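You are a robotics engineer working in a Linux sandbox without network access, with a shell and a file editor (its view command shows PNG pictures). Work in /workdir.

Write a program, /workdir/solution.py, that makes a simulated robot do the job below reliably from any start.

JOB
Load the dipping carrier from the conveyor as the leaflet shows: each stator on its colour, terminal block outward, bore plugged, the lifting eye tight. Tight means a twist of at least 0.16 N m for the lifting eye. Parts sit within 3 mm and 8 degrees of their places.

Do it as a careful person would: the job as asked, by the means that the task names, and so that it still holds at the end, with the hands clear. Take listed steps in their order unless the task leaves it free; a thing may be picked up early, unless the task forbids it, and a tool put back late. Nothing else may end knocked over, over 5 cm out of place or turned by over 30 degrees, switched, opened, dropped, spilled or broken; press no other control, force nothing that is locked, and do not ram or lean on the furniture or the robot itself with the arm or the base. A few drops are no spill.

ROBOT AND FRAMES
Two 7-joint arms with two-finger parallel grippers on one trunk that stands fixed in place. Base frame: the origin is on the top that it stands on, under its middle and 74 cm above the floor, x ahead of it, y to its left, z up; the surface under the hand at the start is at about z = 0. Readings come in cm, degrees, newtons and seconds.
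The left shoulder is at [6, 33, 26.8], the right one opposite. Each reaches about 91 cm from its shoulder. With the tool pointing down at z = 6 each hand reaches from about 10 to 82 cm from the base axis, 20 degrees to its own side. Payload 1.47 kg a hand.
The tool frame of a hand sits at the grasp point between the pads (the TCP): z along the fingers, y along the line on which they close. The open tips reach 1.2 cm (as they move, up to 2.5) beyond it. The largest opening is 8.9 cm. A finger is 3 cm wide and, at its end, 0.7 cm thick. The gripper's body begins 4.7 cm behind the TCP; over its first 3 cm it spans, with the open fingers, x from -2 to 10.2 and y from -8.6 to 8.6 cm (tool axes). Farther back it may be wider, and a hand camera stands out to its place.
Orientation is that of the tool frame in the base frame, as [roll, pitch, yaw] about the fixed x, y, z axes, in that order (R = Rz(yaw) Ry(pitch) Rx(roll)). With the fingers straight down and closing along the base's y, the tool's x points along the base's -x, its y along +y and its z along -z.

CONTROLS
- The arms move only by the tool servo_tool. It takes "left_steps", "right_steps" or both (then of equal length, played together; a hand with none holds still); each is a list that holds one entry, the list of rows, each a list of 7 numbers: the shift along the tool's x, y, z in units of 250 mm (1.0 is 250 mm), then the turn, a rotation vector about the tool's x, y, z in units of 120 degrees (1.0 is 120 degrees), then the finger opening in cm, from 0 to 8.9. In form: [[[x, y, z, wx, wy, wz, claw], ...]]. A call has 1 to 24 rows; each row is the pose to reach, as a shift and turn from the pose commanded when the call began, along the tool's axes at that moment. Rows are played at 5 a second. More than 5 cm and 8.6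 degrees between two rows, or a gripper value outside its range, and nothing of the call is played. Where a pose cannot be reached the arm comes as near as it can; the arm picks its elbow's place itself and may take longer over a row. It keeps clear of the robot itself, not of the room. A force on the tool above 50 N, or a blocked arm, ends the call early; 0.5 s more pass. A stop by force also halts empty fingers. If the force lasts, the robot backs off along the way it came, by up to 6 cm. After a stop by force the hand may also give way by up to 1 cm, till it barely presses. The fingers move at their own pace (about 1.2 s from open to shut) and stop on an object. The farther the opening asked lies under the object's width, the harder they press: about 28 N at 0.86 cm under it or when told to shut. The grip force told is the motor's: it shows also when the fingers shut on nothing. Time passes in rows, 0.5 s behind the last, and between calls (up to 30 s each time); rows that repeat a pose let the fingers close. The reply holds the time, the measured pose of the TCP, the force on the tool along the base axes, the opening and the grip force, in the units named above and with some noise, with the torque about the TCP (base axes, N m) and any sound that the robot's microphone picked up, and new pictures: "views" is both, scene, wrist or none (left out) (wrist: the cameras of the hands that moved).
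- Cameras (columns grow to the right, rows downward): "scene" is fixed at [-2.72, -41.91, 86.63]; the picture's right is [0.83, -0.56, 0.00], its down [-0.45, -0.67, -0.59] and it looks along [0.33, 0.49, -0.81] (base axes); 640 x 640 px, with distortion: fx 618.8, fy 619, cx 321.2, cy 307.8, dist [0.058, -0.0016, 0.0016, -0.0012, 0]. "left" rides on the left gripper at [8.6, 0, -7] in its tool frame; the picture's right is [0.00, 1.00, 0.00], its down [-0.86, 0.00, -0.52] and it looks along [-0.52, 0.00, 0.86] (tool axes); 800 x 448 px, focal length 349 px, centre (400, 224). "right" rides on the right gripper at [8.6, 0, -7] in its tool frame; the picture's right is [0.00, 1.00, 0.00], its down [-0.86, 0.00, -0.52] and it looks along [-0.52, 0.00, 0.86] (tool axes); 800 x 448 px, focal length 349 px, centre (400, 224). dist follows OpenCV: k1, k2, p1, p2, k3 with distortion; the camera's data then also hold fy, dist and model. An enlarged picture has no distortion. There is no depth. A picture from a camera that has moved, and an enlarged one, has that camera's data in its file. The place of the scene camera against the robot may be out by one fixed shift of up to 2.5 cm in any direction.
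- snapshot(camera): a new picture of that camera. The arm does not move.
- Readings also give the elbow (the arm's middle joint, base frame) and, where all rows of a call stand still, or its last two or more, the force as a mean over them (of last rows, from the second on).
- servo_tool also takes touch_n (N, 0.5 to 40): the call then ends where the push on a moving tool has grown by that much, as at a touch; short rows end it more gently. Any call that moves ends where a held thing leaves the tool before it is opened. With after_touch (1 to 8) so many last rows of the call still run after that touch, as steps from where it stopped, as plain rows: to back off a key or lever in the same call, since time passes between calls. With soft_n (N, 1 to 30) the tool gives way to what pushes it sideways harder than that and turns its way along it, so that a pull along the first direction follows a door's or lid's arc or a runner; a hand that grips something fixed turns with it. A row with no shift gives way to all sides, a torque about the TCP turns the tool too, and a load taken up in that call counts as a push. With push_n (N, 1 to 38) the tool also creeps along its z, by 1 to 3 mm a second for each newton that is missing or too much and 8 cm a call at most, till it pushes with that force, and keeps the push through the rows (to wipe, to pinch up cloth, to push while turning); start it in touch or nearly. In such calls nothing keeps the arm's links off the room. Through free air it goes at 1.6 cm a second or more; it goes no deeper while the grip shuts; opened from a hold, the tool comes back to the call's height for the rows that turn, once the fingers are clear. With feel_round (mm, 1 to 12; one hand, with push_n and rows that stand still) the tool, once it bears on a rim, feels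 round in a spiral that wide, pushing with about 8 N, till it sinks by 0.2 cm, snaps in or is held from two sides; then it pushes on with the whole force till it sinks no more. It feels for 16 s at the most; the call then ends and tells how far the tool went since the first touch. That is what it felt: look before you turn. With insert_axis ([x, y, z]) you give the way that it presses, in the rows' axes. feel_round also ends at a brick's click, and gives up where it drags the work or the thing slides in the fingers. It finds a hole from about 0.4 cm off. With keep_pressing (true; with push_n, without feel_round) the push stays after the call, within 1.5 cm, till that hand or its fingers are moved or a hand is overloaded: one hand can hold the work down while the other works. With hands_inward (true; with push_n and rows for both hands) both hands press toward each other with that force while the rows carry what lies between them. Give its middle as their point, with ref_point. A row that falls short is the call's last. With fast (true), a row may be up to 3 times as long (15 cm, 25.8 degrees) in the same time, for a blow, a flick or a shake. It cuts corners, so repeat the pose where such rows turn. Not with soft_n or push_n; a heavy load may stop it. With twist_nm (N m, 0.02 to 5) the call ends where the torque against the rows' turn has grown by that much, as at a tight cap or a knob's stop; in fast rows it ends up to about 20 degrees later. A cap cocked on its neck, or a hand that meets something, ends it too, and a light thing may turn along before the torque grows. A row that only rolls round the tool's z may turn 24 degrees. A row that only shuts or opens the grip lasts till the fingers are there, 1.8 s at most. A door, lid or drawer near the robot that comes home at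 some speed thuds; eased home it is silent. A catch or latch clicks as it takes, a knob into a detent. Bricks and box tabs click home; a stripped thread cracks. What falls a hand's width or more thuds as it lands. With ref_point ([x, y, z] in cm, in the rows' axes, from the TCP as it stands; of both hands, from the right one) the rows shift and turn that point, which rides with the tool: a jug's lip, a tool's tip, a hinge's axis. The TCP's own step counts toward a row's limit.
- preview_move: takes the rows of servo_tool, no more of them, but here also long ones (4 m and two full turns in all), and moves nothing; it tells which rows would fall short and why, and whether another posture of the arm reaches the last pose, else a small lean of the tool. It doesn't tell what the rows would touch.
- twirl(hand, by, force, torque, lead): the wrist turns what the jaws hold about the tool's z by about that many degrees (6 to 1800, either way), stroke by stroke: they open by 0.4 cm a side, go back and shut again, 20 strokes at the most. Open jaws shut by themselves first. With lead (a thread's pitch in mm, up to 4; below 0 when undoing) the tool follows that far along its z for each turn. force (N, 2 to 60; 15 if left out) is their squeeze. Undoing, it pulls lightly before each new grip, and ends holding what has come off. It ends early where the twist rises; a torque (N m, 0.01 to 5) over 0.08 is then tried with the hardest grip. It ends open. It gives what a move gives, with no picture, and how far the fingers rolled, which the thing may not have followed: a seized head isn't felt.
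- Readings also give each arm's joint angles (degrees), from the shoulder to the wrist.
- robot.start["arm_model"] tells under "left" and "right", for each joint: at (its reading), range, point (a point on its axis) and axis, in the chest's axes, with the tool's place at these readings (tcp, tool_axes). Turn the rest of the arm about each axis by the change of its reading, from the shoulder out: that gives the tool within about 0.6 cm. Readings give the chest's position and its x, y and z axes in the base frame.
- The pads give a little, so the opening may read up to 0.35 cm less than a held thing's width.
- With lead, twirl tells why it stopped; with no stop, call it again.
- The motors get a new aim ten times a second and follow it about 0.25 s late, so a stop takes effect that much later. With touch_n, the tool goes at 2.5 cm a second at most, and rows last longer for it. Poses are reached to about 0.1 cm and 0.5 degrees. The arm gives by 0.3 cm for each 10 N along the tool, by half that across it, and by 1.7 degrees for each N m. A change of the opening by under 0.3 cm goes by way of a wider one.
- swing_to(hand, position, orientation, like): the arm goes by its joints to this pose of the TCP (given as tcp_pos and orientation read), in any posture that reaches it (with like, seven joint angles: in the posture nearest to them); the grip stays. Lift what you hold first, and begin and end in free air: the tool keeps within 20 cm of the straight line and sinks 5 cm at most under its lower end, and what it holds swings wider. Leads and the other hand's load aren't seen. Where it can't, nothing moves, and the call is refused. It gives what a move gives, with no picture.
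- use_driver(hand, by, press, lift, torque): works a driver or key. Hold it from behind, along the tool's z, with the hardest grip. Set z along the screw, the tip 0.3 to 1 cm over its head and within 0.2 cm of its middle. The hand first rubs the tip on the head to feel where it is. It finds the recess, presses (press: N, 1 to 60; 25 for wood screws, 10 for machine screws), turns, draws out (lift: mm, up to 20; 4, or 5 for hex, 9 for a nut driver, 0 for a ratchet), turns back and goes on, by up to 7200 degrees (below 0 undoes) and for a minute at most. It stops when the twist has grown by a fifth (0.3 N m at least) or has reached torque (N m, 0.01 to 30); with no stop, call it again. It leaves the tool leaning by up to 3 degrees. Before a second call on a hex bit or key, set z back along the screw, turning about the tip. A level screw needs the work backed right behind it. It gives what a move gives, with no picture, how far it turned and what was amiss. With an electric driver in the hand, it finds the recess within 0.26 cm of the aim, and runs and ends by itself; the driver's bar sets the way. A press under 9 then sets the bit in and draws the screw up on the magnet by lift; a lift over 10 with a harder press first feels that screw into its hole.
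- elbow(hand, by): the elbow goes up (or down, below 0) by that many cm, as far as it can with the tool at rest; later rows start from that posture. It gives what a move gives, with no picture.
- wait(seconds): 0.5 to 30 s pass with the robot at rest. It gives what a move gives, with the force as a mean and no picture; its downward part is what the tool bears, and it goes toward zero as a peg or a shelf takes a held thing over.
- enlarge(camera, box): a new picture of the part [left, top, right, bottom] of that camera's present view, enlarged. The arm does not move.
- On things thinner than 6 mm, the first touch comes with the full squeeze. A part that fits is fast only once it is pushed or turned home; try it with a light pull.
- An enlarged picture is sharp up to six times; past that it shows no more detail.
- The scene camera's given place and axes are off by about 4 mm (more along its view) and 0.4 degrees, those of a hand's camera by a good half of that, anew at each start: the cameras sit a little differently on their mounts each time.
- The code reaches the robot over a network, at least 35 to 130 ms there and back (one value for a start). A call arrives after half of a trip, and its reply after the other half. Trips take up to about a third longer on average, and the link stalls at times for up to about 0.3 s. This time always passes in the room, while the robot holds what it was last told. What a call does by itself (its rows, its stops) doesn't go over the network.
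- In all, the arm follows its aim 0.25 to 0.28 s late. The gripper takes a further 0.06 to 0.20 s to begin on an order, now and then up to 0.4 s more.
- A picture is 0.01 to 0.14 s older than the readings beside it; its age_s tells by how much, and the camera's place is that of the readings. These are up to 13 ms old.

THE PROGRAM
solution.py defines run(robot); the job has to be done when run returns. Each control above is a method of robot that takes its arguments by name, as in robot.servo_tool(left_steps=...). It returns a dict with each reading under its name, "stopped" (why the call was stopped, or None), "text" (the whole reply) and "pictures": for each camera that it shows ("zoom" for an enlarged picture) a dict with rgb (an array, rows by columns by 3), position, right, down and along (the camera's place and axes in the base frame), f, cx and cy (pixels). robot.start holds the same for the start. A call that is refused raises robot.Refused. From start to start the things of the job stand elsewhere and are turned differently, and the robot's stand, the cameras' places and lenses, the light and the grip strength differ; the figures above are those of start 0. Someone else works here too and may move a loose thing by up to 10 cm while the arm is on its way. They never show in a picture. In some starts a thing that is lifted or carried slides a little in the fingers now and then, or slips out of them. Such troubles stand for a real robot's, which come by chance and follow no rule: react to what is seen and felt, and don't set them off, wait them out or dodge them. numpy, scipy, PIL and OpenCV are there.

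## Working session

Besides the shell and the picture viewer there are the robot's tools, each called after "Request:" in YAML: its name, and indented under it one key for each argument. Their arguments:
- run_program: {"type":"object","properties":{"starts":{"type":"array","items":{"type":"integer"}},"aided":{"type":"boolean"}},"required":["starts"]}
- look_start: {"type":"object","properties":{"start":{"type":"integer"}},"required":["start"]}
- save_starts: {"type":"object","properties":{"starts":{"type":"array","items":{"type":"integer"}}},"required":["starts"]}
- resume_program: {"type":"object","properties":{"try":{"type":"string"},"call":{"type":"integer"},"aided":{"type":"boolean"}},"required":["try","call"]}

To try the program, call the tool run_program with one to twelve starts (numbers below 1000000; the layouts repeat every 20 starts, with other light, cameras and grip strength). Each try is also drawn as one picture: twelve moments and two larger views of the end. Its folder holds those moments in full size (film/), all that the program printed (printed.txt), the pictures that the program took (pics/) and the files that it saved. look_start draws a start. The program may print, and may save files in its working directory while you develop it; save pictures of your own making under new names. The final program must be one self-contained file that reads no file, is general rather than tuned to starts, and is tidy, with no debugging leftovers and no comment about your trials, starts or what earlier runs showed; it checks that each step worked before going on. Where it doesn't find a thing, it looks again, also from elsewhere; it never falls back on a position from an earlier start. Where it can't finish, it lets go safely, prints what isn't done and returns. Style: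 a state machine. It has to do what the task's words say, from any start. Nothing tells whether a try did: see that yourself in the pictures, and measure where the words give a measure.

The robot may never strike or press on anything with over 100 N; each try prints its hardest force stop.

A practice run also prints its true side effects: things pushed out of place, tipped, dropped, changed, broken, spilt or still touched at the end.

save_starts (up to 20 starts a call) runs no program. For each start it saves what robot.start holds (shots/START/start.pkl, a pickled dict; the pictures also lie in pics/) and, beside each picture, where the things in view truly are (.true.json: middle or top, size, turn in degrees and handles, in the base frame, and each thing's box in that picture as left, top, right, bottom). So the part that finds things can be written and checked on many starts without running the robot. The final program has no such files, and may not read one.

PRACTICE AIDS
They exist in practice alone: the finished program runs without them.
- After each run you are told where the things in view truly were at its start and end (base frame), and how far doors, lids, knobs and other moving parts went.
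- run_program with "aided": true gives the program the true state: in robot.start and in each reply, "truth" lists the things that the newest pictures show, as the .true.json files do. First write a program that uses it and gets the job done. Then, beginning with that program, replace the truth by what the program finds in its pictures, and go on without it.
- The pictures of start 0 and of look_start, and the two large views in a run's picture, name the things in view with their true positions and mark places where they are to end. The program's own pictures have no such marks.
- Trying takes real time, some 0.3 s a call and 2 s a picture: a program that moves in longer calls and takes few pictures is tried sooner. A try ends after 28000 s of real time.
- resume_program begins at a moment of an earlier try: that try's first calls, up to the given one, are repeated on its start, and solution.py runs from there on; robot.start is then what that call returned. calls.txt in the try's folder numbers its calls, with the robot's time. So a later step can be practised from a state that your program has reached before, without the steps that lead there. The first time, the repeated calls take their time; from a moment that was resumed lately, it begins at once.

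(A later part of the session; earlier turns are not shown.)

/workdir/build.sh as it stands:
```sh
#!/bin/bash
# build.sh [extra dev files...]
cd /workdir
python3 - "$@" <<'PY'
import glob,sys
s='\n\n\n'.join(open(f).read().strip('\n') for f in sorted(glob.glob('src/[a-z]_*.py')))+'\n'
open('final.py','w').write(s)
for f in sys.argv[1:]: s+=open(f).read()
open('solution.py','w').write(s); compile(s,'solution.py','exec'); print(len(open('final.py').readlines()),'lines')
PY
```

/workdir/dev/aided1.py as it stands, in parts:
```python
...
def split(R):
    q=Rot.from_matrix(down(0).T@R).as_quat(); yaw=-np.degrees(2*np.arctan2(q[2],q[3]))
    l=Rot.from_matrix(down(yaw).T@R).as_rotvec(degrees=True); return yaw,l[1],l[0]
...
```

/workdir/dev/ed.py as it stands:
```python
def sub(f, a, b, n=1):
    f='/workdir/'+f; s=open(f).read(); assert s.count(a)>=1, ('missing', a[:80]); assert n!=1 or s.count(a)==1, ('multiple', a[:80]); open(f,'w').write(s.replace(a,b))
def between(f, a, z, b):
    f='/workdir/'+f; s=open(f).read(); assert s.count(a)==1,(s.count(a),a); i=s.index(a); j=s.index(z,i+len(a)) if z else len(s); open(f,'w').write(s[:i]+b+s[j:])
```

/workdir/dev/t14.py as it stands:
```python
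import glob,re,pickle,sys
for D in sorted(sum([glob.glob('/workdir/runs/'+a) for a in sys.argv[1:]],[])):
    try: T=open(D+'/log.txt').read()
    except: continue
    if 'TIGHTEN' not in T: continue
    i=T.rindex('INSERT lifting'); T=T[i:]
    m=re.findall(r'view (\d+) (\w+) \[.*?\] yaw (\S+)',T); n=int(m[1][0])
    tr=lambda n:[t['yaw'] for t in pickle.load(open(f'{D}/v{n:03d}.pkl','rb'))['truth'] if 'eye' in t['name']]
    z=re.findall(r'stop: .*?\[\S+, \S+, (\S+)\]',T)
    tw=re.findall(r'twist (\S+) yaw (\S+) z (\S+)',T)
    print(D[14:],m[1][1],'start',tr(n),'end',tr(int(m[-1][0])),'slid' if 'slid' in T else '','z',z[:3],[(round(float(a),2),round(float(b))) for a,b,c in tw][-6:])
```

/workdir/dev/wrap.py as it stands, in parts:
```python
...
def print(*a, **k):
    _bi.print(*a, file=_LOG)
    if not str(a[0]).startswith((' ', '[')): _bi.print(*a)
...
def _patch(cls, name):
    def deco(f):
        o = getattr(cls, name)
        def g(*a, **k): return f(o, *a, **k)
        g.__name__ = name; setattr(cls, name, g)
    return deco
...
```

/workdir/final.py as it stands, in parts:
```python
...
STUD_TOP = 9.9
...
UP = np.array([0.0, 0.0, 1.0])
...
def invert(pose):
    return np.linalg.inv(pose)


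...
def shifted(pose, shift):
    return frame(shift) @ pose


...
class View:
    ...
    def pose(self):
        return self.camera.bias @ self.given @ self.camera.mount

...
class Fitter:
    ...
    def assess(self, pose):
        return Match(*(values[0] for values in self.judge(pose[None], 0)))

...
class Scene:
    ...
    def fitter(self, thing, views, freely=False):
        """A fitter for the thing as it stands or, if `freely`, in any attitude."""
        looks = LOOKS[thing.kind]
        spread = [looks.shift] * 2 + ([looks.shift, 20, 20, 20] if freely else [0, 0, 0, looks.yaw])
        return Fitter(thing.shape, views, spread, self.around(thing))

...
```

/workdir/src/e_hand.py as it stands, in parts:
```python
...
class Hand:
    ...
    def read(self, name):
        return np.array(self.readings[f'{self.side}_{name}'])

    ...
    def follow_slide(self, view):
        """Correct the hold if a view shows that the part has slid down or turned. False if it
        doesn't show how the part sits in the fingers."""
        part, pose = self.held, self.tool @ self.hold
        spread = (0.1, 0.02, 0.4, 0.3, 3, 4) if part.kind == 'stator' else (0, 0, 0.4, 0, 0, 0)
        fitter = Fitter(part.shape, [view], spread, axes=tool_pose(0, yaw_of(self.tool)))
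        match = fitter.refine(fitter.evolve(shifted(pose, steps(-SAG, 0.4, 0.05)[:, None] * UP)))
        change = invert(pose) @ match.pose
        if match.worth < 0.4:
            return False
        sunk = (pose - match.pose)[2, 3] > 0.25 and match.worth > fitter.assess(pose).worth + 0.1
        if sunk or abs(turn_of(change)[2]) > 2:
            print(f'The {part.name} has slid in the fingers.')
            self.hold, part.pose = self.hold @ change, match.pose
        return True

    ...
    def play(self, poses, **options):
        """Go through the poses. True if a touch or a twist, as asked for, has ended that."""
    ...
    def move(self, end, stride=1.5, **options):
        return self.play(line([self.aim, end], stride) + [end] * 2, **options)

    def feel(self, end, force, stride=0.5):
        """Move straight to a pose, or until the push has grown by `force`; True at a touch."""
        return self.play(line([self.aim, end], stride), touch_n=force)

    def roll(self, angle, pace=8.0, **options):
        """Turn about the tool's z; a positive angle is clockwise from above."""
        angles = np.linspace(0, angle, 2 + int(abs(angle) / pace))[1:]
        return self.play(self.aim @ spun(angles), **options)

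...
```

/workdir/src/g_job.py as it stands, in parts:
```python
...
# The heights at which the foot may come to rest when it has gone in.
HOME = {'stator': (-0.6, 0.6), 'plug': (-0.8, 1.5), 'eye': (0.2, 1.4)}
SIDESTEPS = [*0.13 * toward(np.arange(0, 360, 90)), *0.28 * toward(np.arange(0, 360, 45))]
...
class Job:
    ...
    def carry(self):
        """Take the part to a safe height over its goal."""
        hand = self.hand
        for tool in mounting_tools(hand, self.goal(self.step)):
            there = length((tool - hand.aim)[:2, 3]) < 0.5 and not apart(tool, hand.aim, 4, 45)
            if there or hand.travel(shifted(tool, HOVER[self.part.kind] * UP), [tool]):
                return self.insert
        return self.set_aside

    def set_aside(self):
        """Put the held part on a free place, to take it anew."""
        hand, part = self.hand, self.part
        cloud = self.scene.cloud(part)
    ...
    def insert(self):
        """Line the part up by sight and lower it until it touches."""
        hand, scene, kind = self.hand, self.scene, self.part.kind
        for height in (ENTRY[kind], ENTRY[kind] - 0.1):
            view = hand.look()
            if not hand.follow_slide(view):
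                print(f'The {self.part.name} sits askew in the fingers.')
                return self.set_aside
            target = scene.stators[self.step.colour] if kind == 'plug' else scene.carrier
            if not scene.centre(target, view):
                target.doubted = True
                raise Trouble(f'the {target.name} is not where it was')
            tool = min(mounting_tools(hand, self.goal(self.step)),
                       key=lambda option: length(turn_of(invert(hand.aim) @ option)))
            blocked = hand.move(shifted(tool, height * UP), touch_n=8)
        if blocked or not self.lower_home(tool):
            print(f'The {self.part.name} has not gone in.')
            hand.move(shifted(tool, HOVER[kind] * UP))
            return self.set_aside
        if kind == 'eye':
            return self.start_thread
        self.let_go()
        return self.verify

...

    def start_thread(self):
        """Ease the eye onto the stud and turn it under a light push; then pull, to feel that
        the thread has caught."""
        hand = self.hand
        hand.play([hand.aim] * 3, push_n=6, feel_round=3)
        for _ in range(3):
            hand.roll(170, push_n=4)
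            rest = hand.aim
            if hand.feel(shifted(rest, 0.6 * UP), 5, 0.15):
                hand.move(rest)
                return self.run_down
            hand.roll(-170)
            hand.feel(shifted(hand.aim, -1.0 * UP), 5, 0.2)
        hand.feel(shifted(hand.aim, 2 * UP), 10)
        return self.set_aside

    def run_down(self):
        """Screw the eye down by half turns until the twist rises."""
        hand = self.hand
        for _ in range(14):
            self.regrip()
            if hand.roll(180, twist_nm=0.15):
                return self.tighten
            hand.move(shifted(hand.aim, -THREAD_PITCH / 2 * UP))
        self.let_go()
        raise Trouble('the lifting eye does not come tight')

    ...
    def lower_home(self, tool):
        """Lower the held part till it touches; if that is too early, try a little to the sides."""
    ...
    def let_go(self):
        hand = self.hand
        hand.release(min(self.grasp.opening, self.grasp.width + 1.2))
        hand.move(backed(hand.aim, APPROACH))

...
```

```bash
cd /workdir && python3 - <<'EOF'
import sys; sys.path.insert(0,'dev')
from ed import *
sub('src/e_hand.py', """        change = invert(pose) @ match.pose
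        if match.worth < 0.4:
            return False
        sunk = (pose - match.pose)[2, 3] > 0.25 and match.worth > fitter.assess(pose).worth + 0.1
""", """        change, unmoved = invert(pose) @ match.pose, fitter.assess(pose)
        if match.worth < 0.4:
            return False
        sunk = ((pose - match.pose)[2, 3] > 0.25 and match.worth > unmoved.worth + 0.1
                and match.colour > unmoved.colour - 0.04)
""")
sub('src/g_job.py', "HOME = {'stator': (-0.6, 0.6), 'plug': (-0.8, 1.5), 'eye': (0.2, 1.4)}", "HOME = {'stator': (-0.6, 0.6), 'plug': (-0.8, 1.5)}")
sub('src/g_job.py', """        if blocked or not self.lower_home(tool):
""", """        if kind == 'eye':
            return self.start_thread
        if blocked or not self.lower_home(tool):
""")
sub('src/g_job.py', """            return self.set_aside
        if kind == 'eye':
            return self.start_thread
        self.let_go()
""", """            return self.set_aside
        self.let_go()
""")
between('src/g_job.py', "    def start_thread(self):", "    def run_down(self):", '''    def start_thread(self):
        """Set the eye on the stud by touch and turn it under a light push; then pull, to feel
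        that the thread has caught."""
        hand = self.hand
        for _ in range(3):
            if not hand.feel(shifted(hand.aim, -2.5 * UP), 6, 0.35):
                break
            if self.part.pose[2, 3] > STUD_TOP - 0.25:
                hand.play([hand.aim] * 3, push_n=6, feel_round=2)
            hand.roll(170, push_n=4)
            rest = hand.aim
            if hand.feel(shifted(rest, 0.6 * UP), 5, 0.15):
                hand.move(rest)
                return self.run_down
            hand.roll(-170)
        print('The lifting eye has not caught the thread.')
        hand.feel(shifted(hand.aim, 3 * UP), 10)
        return self.set_aside

''')
EOF
python3 - <<'EOF'
import glob,re
tot=pl=0
for d in sorted(glob.glob('/workdir/runs/0*_start*')):
    if int(d.split('/')[-1][:3]) not in (14,15,18,22,24,27): continue
    T=open(d+'/printed.txt').read(); n=T.count('left the fingers'); tot+=n; pl+=T.count('plug has left')
    if 'is loaded' not in T: print(d, n, T[-150:].replace('\n',' | '))
print(tot,pl)
EOF
cat >> dev/wrap.py <<'EOF'
@_patch(Hand, 'feel')
def _(o, s, *a):
    r = o(s, *a)
    if s.held and s.held.kind == 'eye': print(f'      eye foot {s.held.pose[2,3]:.2f}', r)
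    return r
EOF
./build.sh dev/wrap.py
```

```text
/workdir/runs/014_start1 1 e blue bore is not plugged; the red bore is not plugged; the green bore is not plugged; the yellow bore is not plugged; the lifting eye is not tight. | 
/workdir/runs/014_start5 0 se[:3, 3] + grid(steps(-20, 26, 3), steps(-48, 48, 3), [0]) |              ~~~~~~~~~~~~~~~~~~^^^^^^^ | TypeError: 'NoneType' object is not subscriptable |  | 
/workdir/runs/014_start9 0 ick: the right arm has fallen short | pick: the right arm has fallen short | pick: the right arm has fallen short | Not done: the lifting eye is not tight. | 
/workdir/runs/015_start1 4  the plug | approach: no hand can get at the plug | Not done: the blue bore is not plugged; the yellow bore is not plugged; the lifting eye is not tight. | 
/workdir/runs/015_start12 1 rt: the carrier is not where it was | The carrier is nowhere in sight. | The carrier is nowhere in sight. | Not done: the yellow stator is not on its seat. | 
/workdir/runs/015_start5 5  the measured one | Not done: the red bore is not plugged; the green bore is not plugged; the yellow bore is not plugged; the lifting eye is not tight. | 
/workdir/runs/015_start6 3 he fingers | carry: the plug has left the fingers | Not done: the blue bore is not plugged; the yellow bore is not plugged; the lifting eye is not tight. | 
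/workdir/runs/018_start32 0 The red stator is nowhere in sight. | The red stator is nowhere in sight. | Not done: the red stator is not on its seat. | 
/workdir/runs/027_start3 2 owhere in sight. | Not done: the blue bore is not plugged; the green bore is not plugged; the yellow bore is not plugged; the lifting eye is not tight. | 
48 25
1735 lines
```

Request:
run_program:
  starts: [0,2,5,6,7,9,17,30]
  aided: true

```text
start 0: the program ran to its end; ended at 624 s after 331 calls; force stops 0; side effects: none; picture: runs/028_start0/film.png
truly, at the start (base frame, cm): blue-banded stator middle [25.0, 16.5, 9.4], turned 90.0 degrees; red-banded stator middle [25.0, 25.4, 9.4], turned -90.0 degrees; green-banded stator middle [25.0, 34.2, 9.4], turned 0.0 degrees; yellow-banded stator middle [25.0, 43.1, 9.4], turned -180.0 degrees; masking plug middle [23.3, -32.2, 3.6], turned -44.0 degrees; masking plug middle [5.9, -21.4, 3.6], turned -134.0 degrees; masking plug middle [20.1, -24.7, 3.6], turned 164.0 degrees; masking plug middle [32.9, -22.6, 3.6], turned 112.0 degrees; lifting eye middle [12.5, -20.6, 2.8], turned -109.0 degrees; leaflet middle [51.1, -6.1, 13.3], turned -95.0 degrees; small pallet middle [25.0, 16.5, 6.8], turned -90.0 degrees; small pallet middle [25.0, 25.4, 6.8], turned -90.0 degrees; dipping carrier middle [23.0, -5.0, 5.0], turned -90.0 degrees; small pallet middle [25.0, 34.2, 6.8], turned -90.0 degrees
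truly, at the end (base frame, cm): blue-banded stator middle [27.9, -9.8, 3.8], turned -45.0 degrees; red-banded stator middle [18.2, -0.1, 3.8], turned 135.0 degrees; green-banded stator middle [27.9, -0.2, 3.8], turned 45.0 degrees; yellow-banded stator middle [18.3, -9.7, 3.8], turned -135.0 degrees; masking plug middle [18.3, -9.8, 4.3], turned -7.0 degrees; masking plug middle [27.9, -9.8, 4.3], turned -87.0 degrees; masking plug middle [27.9, -0.2, 4.3], turned 178.0 degrees; masking plug middle [18.1, -0.2, 4.3], turned -141.0 degrees; lifting eye middle [23.0, -5.0, 11.6], turned -90.0 degrees; small pallet middle [25.0, 43.0, 6.8], turned -90.0 degrees; small pallet middle [25.0, 34.2, 6.8], turned -90.0 degrees; small pallet middle [25.0, 25.4, 6.8], turned -90.0 degrees
The carrier is loaded.

start 2: the program ran to its end; ended at 616 s after 326 calls; force stops 0; side effects: none; picture: runs/028_start2/film.png
truly, at the start (base frame, cm): blue-banded stator middle [30.0, 36.5, 9.4], turned 90.0 degrees; red-banded stator middle [30.0, 45.3, 9.4], turned -90.0 degrees; green-banded stator middle [30.0, 54.2, 9.4], turned 0.0 degrees; yellow-banded stator middle [30.0, 63.1, 9.4], turned 180.0 degrees; masking plug middle [7.1, -14.3, 3.6], turned -34.0 degrees; masking plug middle [36.4, -1.6, 3.6], turned -115.0 degrees; lifting eye middle [18.9, -24.2, 2.8], turned -176.0 degrees; leaflet middle [54.2, 8.1, 13.3], turned -86.0 degrees; small pallet middle [30.0, 54.2, 6.8], turned -90.0 degrees; small pallet middle [30.0, 45.3, 6.8], turned -90.0 degrees; small pallet middle [30.0, 63.1, 6.8], turned -90.0 degrees; small pallet middle [30.0, 36.5, 6.8], turned -90.0 degrees; dipping carrier middle [28.0, 15.0, 5.0], turned -90.0 degrees
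truly, at the end (base frame, cm): blue-banded stator middle [32.9, 10.1, 3.8], turned -45.0 degrees; red-banded stator middle [23.3, 19.9, 3.8], turned 135.0 degrees; green-banded stator middle [32.8, 19.8, 3.8], turned 45.0 degrees; yellow-banded stator middle [23.2, 10.1, 3.8], turned -135.0 degrees; masking plug middle [32.8, 19.7, 4.3], turned 0.0 degrees; masking plug middle [32.9, 10.1, 4.3], turned 31.0 degrees; masking plug middle [23.3, 19.9, 4.3], turned -108.0 degrees; lifting eye middle [28.0, 15.0, 11.6], turned -87.0 degrees; small pallet middle [30.0, 54.1, 6.8], turned -90.0 degrees; small pallet middle [30.0, 45.3, 6.8], turned -90.0 degrees; small pallet middle [29.9, 63.0, 6.8], turned -90.0 degrees; small pallet middle [29.9, 36.5, 6.8], turned -90.0 degrees
The carrier is loaded.

start 5: the program ran to its end; ended at 686 s after 384 calls; force stops 0; side effects: none; picture: runs/028_start5/film.png
truly, at the start (base frame, cm): blue-banded stator middle [30.0, 16.5, 9.4], turned 90.0 degrees; red-banded stator middle [30.0, 25.3, 9.4], turned -90.0 degrees; green-banded stator middle [30.0, 34.2, 9.4], turned 0.0 degrees; yellow-banded stator middle [30.0, 43.1, 9.4], turned 180.0 degrees; masking plug middle [34.5, -27.0, 3.6], turned -37.0 degrees; masking plug middle [20.0, -24.2, 3.6], turned 142.0 degrees; masking plug middle [11.1, 7.5, 3.6], turned -39.0 degrees; masking plug middle [26.2, -38.4, 3.6], turned 162.0 degrees; lifting eye middle [25.9, -24.5, 2.8], turned -59.0 degrees; small pallet middle [30.0, 16.5, 6.8], turned -90.0 degrees; small pallet middle [30.0, 25.3, 6.8], turned -90.0 degrees; small pallet middle [30.0, 34.2, 6.8], turned -90.0 degrees; leaflet middle [56.6, -9.5, 13.3], turned -91.0 degrees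; dipping carrier middle [28.0, -5.0, 5.0], turned -90.0 degrees; small pallet middle [30.0, 43.1, 6.8], turned -90.0 degrees
truly, at the end (base frame, cm): blue-banded stator middle [32.8, -9.8, 3.8], turned -45.0 degrees; red-banded stator middle [23.2, -0.3, 3.8], turned 134.0 degrees; green-banded stator middle [32.8, -0.2, 3.8], turned 45.0 degrees; yellow-banded stator middle [23.1, -9.8, 3.8], turned -135.0 degrees; masking plug middle [23.1, -0.3, 4.3], turned 87.0 degrees; masking plug middle [32.9, -0.2, 4.3], turned 152.0 degrees; masking plug middle [32.7, -9.8, 4.3], turned -156.0 degrees; masking plug middle [23.1, -9.8, 4.3], turned -139.0 degrees; lifting eye middle [28.0, -5.0, 11.6], turned 95.0 degrees; small pallet middle [30.0, 43.0, 6.8], turned -90.0 degrees; small pallet middle [29.9, 34.2, 6.8], turned -90.0 degrees; small pallet middle [30.0, 25.4, 6.8], turned -90.0 degrees
carry: the red stator has left the fingers
carry: the plug has left the fingers
The lifting eye has slid in the fingers.
The carrier is loaded.

start 6: the program ran to its end; ended at 586 s after 323 calls; force stops 0; side effects: none; picture: runs/028_start6/film.png
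truly, at the start (base frame, cm): blue-banded stator middle [30.0, 16.5, 9.4], turned 90.0 degrees; red-banded stator middle [30.0, 25.4, 9.4], turned -90.0 degrees; green-banded stator middle [30.0, 34.2, 9.4], turned 0.0 degrees; yellow-banded stator middle [30.0, 43.1, 9.4], turned -180.0 degrees; masking plug middle [20.9, -33.1, 3.6], turned -25.0 degrees; masking plug middle [23.2, -24.1, 3.6], turned 87.0 degrees; masking plug middle [32.8, -21.7, 3.6], turned -8.0 degrees; masking plug middle [34.7, -30.0, 3.6], turned -133.0 degrees; lifting eye middle [9.3, -21.1, 2.8], turned 49.0 degrees; leaflet middle [53.4, 0.9, 13.3], turned -89.0 degrees; small pallet middle [30.0, 16.5, 6.8], turned -90.0 degrees; small pallet middle [30.0, 25.4, 6.8], turned -90.0 degrees; dipping carrier middle [28.0, -5.0, 5.0], turned -90.0 degrees; small pallet middle [30.0, 34.2, 6.8], turned -90.0 degrees
truly, at the end (base frame, cm): blue-banded stator middle [32.9, -9.8, 3.8], turned -46.0 degrees; red-banded stator middle [23.2, -0.3, 3.8], turned 135.0 degrees; green-banded stator middle [32.9, -0.2, 3.8], turned 46.0 degrees; yellow-banded stator middle [23.3, -9.9, 3.8], turned -135.0 degrees; masking plug middle [32.9, -9.8, 4.3], turned -66.0 degrees; masking plug middle [32.9, -0.2, 4.3], turned 107.0 degrees; masking plug middle [23.2, -0.3, 4.3], turned 105.0 degrees; masking plug middle [23.3, -10.0, 4.3], turned -97.0 degrees; lifting eye middle [28.0, -5.0, 11.6], turned 93.0 degrees; small pallet middle [29.9, 43.0, 6.8], turned -90.0 degrees; small pallet middle [30.0, 34.2, 6.8], turned -90.0 degrees; small pallet middle [30.0, 25.4, 6.8], turned -90.0 degrees
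The carrier is loaded.

start 7: the program ran to its end; ended at 636 s after 325 calls; force stops 0; side effects: none; picture: runs/028_start7/film.png
truly, at the start (base frame, cm): blue-banded stator middle [25.0, 21.5, 9.4], turned 90.0 degrees; red-banded stator middle [25.0, 30.4, 9.4], turned -90.0 degrees; green-banded stator middle [25.0, 39.2, 9.4], turned 0.0 degrees; yellow-banded stator middle [25.0, 48.1, 9.4], turned -180.0 degrees; masking plug middle [4.3, -21.1, 3.6], turned -75.0 degrees; masking plug middle [17.5, -15.1, 3.6], turned -105.0 degrees; masking plug middle [5.7, -12.4, 3.6], turned -143.0 degrees; masking plug middle [25.2, -29.7, 3.6], turned 113.0 degrees; lifting eye middle [21.4, -21.8, 2.8], turned -117.0 degrees; leaflet middle [51.3, -6.4, 13.3], turned -77.0 degrees; small pallet middle [25.0, 21.5, 6.8], turned -90.0 degrees; small pallet middle [25.0, 30.4, 6.8], turned -90.0 degrees; small pallet middle [25.0, 39.2, 6.8], turned -90.0 degrees; dipping carrier middle [23.0, 0.0, 5.0], turned -90.0 degrees; small pallet middle [25.0, 48.1, 6.8], turned -90.0 degrees
truly, at the end (base frame, cm): blue-banded stator middle [27.7, -5.0, 3.8], turned -45.0 degrees; red-banded stator middle [18.1, 4.7, 3.8], turned 135.0 degrees; green-banded stator middle [27.6, 4.6, 3.8], turned 44.0 degrees; yellow-banded stator middle [18.2, -5.0, 3.8], turned -136.0 degrees; masking plug middle [18.1, 4.7, 4.3], turned -12.0 degrees; masking plug middle [27.6, 4.6, 4.3], turned -125.0 degrees; masking plug middle [27.6, -5.0, 4.3], turned -64.0 degrees; masking plug middle [18.2, -5.1, 4.3], turned 143.0 degrees; lifting eye middle [22.9, -0.2, 11.6], turned -88.0 degrees; small pallet middle [24.9, 48.1, 6.8], turned -90.0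 degrees; small pallet middle [24.9, 39.3, 6.8], turned -90.0 degrees; small pallet middle [25.0, 30.4, 6.8], turned -90.0 degrees; small pallet middle [25.0, 21.5, 6.8], turned -90.0 degrees
The carrier is loaded.

start 9: the program ran to its end; ended at 620 s after 326 calls; force stops 0; side effects: none; picture: runs/028_start9/film.png
truly, at the start (base frame, cm): blue-banded stator middle [30.0, 16.5, 9.4], turned 90.0 degrees; red-banded stator middle [30.0, 25.4, 9.4], turned -90.0 degrees; green-banded stator middle [30.0, 34.2, 9.4], turned 0.0 degrees; yellow-banded stator middle [30.0, 43.1, 9.4], turned -180.0 degrees; masking plug middle [24.0, -26.4, 3.6], turned -25.0 degrees; masking plug middle [38.8, -46.2, 3.6], turned 49.0 degrees; masking plug middle [26.2, -35.9, 3.6], turned -2.0 degrees; masking plug middle [44.9, -23.2, 3.6], turned -168.0 degrees; lifting eye middle [3.1, -10.7, 2.8], turned 135.0 degrees; small pallet middle [30.0, 16.5, 6.8], turned -90.0 degrees; small pallet middle [30.0, 25.4, 6.8], turned -90.0 degrees; leaflet middle [59.4, -3.6, 13.3], turned -87.0 degrees; dipping carrier middle [28.0, -5.0, 5.0], turned -90.0 degrees; small pallet middle [30.0, 34.2, 6.8], turned -90.0 degrees; small pallet middle [30.0, 43.1, 6.8], turned -90.0 degrees
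truly, at the end (base frame, cm): blue-banded stator middle [32.9, -9.8, 3.8], turned -45.0 degrees; red-banded stator middle [23.3, -0.2, 3.8], turned 135.0 degrees; green-banded stator middle [32.9, -0.2, 3.8], turned 45.0 degrees; yellow-banded stator middle [23.3, -9.9, 3.8], turned -135.0 degrees; masking plug middle [32.9, -0.2, 4.3], turned 6.0 degrees; masking plug middle [23.3, -9.9, 4.3], turned 110.0 degrees; masking plug middle [32.9, -9.8, 4.3], turned -36.0 degrees; masking plug middle [23.3, -0.2, 4.3], turned -42.0 degrees; lifting eye middle [28.0, -5.0, 11.6], turned -87.0 degrees; small pallet middle [29.9, 43.0, 6.8], turned -90.0 degrees; small pallet middle [30.0, 34.2, 6.8], turned -90.0 degrees; small pallet middle [30.0, 25.4, 6.8], turned -90.0 degrees
The carrier is loaded.

start 17: the program ran to its end; ended at 726 s after 409 calls; force stops 0; side effects: none; picture: runs/028_start17/film.png
truly, at the start (base frame, cm): blue-banded stator middle [35.0, 31.5, 9.4], turned 90.0 degrees; red-banded stator middle [35.0, 40.4, 9.4], turned -90.0 degrees; green-banded stator middle [35.0, 49.2, 9.4], turned 0.0 degrees; yellow-banded stator middle [35.0, 58.1, 9.4], turned -180.0 degrees; masking plug middle [31.4, -15.5, 3.6], turned 9.0 degrees; masking plug middle [56.2, -18.7, 3.6], turned 57.0 degrees; masking plug middle [13.3, -16.6, 3.6], turned -82.0 degrees; masking plug middle [19.1, -22.9, 3.6], turned -20.0 degrees; lifting eye middle [38.6, -7.2, 2.8], turned -59.0 degrees; small pallet middle [35.0, 40.4, 6.8], turned -90.0 degrees; small pallet middle [35.0, 31.5, 6.8], turned -90.0 degrees; small pallet middle [35.0, 49.2, 6.8], turned -90.0 degrees; dipping carrier middle [33.0, 10.0, 5.0], turned -90.0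 degrees; small pallet middle [35.0, 58.1, 6.8], turned -90.0 degrees; leaflet middle [58.3, 16.2, 13.3], turned -93.0 degrees
truly, at the end (base frame, cm): blue-banded stator middle [37.7, 5.1, 3.8], turned -46.0 degrees; red-banded stator middle [28.1, 14.8, 3.8], turned 134.0 degrees; green-banded stator middle [37.8, 14.8, 3.8], turned 45.0 degrees; yellow-banded stator middle [28.3, 5.3, 3.8], turned -135.0 degrees; masking plug middle [37.7, 14.8, 4.3], turned 23.0 degrees; masking plug middle [28.2, 5.3, 4.3], turned 120.0 degrees; masking plug middle [37.7, 5.1, 4.3], turned 79.0 degrees; lifting eye middle [33.0, 10.0, 11.6], turned -90.0 degrees; small pallet middle [34.9, 58.0, 6.8], turned -90.0 degrees; small pallet middle [35.0, 49.2, 6.8], turned -90.0 degrees; small pallet middle [35.0, 40.4, 6.8], turned -90.0 degrees; small pallet middle [35.0, 31.5, 6.8], turned -90.0 degrees
The red stator has slid in the fingers.
The yellow stator has slid in the fingers.
carry: the plug has left the fingers
The carrier is loaded.

start 30: the program ran to its end; ended at 551 s after 306 calls; force stops 0; side effects: none; picture: runs/028_start30/film.png
truly, at the start (base frame, cm): blue-banded stator middle [35.0, 21.5, 9.4], turned 90.0 degrees; red-banded stator middle [35.0, 30.4, 9.4], turned -90.0 degrees; green-banded stator middle [35.0, 39.2, 9.4], turned 0.0 degrees; yellow-banded stator middle [35.0, 48.1, 9.4], turned -180.0 degrees; masking plug middle [13.4, -15.5, 3.6], turned -45.0 degrees; masking plug middle [36.8, -34.7, 3.6], turned -16.0 degrees; masking plug middle [32.9, -18.9, 3.6], turned -103.0 degrees; lifting eye middle [46.2, -23.9, 2.8], turned -120.0 degrees; leaflet middle [56.5, 11.5, 13.3], turned -92.0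 degrees; small pallet middle [35.0, 21.5, 6.8], turned -90.0 degrees; small pallet middle [35.0, 30.4, 6.8], turned -90.0 degrees; dipping carrier middle [33.0, 0.0, 5.0], turned -90.0 degrees; small pallet middle [35.0, 39.2, 6.8], turned -90.0 degrees; small pallet middle [35.0, 48.1, 6.8], turned -90.0 degrees
truly, at the end (base frame, cm): blue-banded stator middle [37.9, -4.9, 3.8], turned -45.0 degrees; red-banded stator middle [28.2, 4.8, 3.8], turned 135.0 degrees; green-banded stator middle [37.8, 4.9, 3.8], turned 44.0 degrees; yellow-banded stator middle [28.2, -4.9, 3.8], turned -135.0 degrees; masking plug middle [28.2, 4.7, 4.3], turned 9.0 degrees; masking plug middle [37.9, -5.0, 4.3], turned -164.0 degrees; masking plug middle [28.2, -4.9, 4.3], turned 33.0 degrees; masking plug middle [37.7, 4.8, 4.3], turned -93.0 degrees; lifting eye middle [33.0, 0.0, 11.6], turned -90.0 degrees; small pallet middle [35.0, 48.0, 6.8], turned -90.0 degrees; small pallet middle [35.0, 39.2, 6.8], turned -90.0 degrees; small pallet middle [35.0, 30.4, 6.8], turned -90.0 degrees; small pallet middle [35.0, 21.6, 6.8], turned -90.0 degrees
The carrier is loaded.
```

```bash
cd /workdir; for d in runs/028_*; do echo $d $(awk '/START_THREAD/{f=1} /RUN_DOWN/{f=0} f' $d/log.txt | grep -E "eye foot|FEEL" | sed -E 's/.*first touch: (\[[^]]*\]).*/FEEL \1/' | tr -s ' \n' ' '); grep "hold.*lifting" $d/log.txt | tail -1 | cut -c1-130; done; python3 dev/t14.py '028*'
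```

```text
runs/028_start0 eye foot 9.31 True eye foot 9.24 True
    hold v57 lifting eye w0.87 used [0. 0. 0.] [ 0. -0.  0.] TRUE shift [ 0.06 -0.01 -0.  ] yaw 0 tilt 0 (exp 0)
runs/028_start17 eye foot 9.32 True eye foot 9.27 True
    hold v78 lifting eye w0.89 used [0. 0. 0.] [-0. -0. -0.] TRUE shift [-0.06 -0.02 -0.01] yaw 0 tilt 0 (exp 0)
runs/028_start2 eye foot 9.30 True eye foot 9.24 True
    hold v57 lifting eye w0.88 used [0. 0. 0.] [-0.  0. -0.] TRUE shift [ 0.03  0.04 -0.03] yaw 180 tilt 0 (exp 0)
runs/028_start30 eye foot 9.31 True eye foot 9.23 True
    hold v53 lifting eye w0.88 used [0. 0. 0.] [-0.  0.  0.] TRUE shift [-0.   -0.01 -0.1 ] yaw -180 tilt 0 (exp 0)
runs/028_start5 eye foot 9.42 True eye foot 9.35 True
    hold v71 lifting eye w0.91 used [0. 0. 0.] [-0.  0. -0.] TRUE shift [ 0.04 -0.02  0.02] yaw 0 tilt 0 (exp 0)
runs/028_start6 eye foot 9.32 True eye foot 9.26 True
    hold v57 lifting eye w0.88 used [0. 0. 0.] [-0. -0.  0.] TRUE shift [ 0.07 -0.03  0.01] yaw 0 tilt 0 (exp 0)
runs/028_start7 eye foot 9.71 True FEEL [-0.13, -0.23, -0.02] eye foot 9.24 True
    hold v59 lifting eye w0.88 used [0. 0. 0.] [0. 0. 0.] TRUE shift [-0.    0.04 -0.02] yaw 180 tilt 0 (exp 0)
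runs/028_start9 eye foot 9.32 True eye foot 9.26 True
    hold v57 lifting eye w0.89 used [0. 0. 0.] [ 0. -0.  0.] TRUE shift [ 0.05  0.04 -0.  ] yaw -180 tilt 0 (exp 0)
028_start0 right start [-94.0] end [-90.0]  z ['13.76', '13.69', '13.27'] [(0.22, 96), (0.23, 93), (0.28, 90)]
028_start17 right start [-94.0] end [-90.0]  z ['13.7', '13.65', '13.16'] [(0.17, 99), (0.21, 96), (0.23, 94), (0.26, 90)]
028_start2 right start [-94.0] end [-87.0]  z ['13.62', '13.56', '13.19'] [(0.24, 96), (0.28, 93)]
028_start30 right start [-94.0] end [-90.0]  z ['13.75', '13.67', '13.21'] [(0.23, 96), (0.22, 93), (0.25, 90)]
028_start5 right start [86.0] end [95.0] slid z ['14.15', '14.08', '13.67'] [(0.25, 95)]
028_start6 right start [86.0] end [93.0]  z ['13.67', '13.61', '13.22'] [(0.19, 96), (0.25, 93)]
028_start7 right start [-94.0] end [-88.0]  z ['13.98', '13.51', '13.1'] [(0.24, 95), (0.27, 92)]
028_start9 right start [-94.0] end [-87.0]  z ['13.7', '13.64', '13.3'] [(0.2, 96), (0.27, 93)]
```

```bash
cd /workdir && ./build.sh && cp final.py dev/final_029.py && python3 - <<'EOF'
import ast,re,collections
s=open('/workdir/solution.py').read(); t=ast.parse(s)
words=collections.Counter(re.findall(r'[A-Za-z_]\w*',s))
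defs=set()
for n in ast.walk(t):
    if isinstance(n,(ast.FunctionDef,ast.ClassDef)): defs.add(n.name)
    if isinstance(n,ast.Name) and isinstance(n.ctx,ast.Store): defs.add(n.id)
    if isinstance(n,ast.alias): defs.add(n.asname or n.name)
    if isinstance(n,ast.Attribute) and isinstance(n.ctx,ast.Store): defs.add(n.attr)
print('used once:',[d for d in defs if words[d]<2])
for f in ast.walk(t):
    if isinstance(f,ast.FunctionDef):
        st={n.id for n in ast.walk(f) if isinstance(n,ast.Name) and isinstance(n.ctx,ast.Store)}|{a.arg for a in f.args.args}
        ld={n.id for n in ast.walk(f) if isinstance(n,ast.Name) and isinstance(n.ctx,ast.Load)}
        if st-ld-{'_','self'}: print(f.name,st-ld)
print('long',[i for i,l in enumerate(s.split('\n')) if len(l)>100])
EOF
grep -n -i -E "truth|open\(|pickle|debug|trial|start [0-9]|import " solution.py; grep -n "#" solution.py | cut -c1-130
```

```text
1735 lines
used once: []
long []
7:from collections import Counter, namedtuple
8:from contextlib import suppress
9:from copy import copy
10:from functools import lru_cache
12:import cv2
13:import numpy as np
14:from scipy import ndimage
15:from scipy.optimize import least_squares
16:from scipy.spatial import KDTree
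17:from scipy.spatial.transform import Rotation
19:# The leaflet's order, with each seat's bearing on the carrier.
38:# ---------------------------------------------------------------- geometry
122:# ---------------------------------------------------------------- shapes
123:# A solid gives its signed distance, points on its surface, and its outline as wires:
124:# rows of (point, direction, radius), where radius 0 is a sharp edge and any other
125:# radius one flank of a round bar.
352:# Wherever the arm's wrist can be; it stands off to one side of the tool's axis.
356:# ---------------------------------------------------------------- seeing
633:# ---------------------------------------------------------------- the things and where they are
635:# How a kind of thing is looked for: the size of its patch of colour, where that lies on it, the
636:# heights that it can have, the first uncertainty of place and yaw, and what convinces: the least
637:# agreement of colours and of edges, and the least share of its outline in sight.
645:# Changes of pose that show so little that each is tried after a fit.
775:        if thing.kind == 'plug' and before is not None:  # Its spin doesn't show.
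889:# ---------------------------------------------------------------- the hands
897:SAG = 2.5  # Room that is kept under a carried part, in case it slides down in the fingers.
1029:    # Moving
1092:    # Finding a way
1181:# ---------------------------------------------------------------- choosing grasps and places
1183:# Where the pads may close on a part: its width there, the height on its axis, how far the tips
1184:# may go past that point, the tool's bearings about the axis (None: any), and whether they close
1185:# on its two ends. Each kind's first grip is the one that it is mounted with.
1193:# What a grasp is good for, best first: to mount the part, to stand it on the table for a new
1194:# grasp, or only to lay it there. `tilt` is the tool's when the part stands or lies.
1214:    elif purpose == STAND and part.kind == 'stator':  # It is too heavy for the pads' edges.
1268:        if purpose == LAY:  # The last resort does with less margin.
1326:# ---------------------------------------------------------------- the job
1328:# Stations (x, y, yaw, tilt) from which the table is looked over, for the left hand.
1332:# Heights of a part's foot above its goal: where it is carried to, and where it starts to go in.
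1335:# The heights at which the foot may come to rest when it has gone in.
1371:    # States
1647:    # The leaflet's steps
1681:    # Shared moves
```

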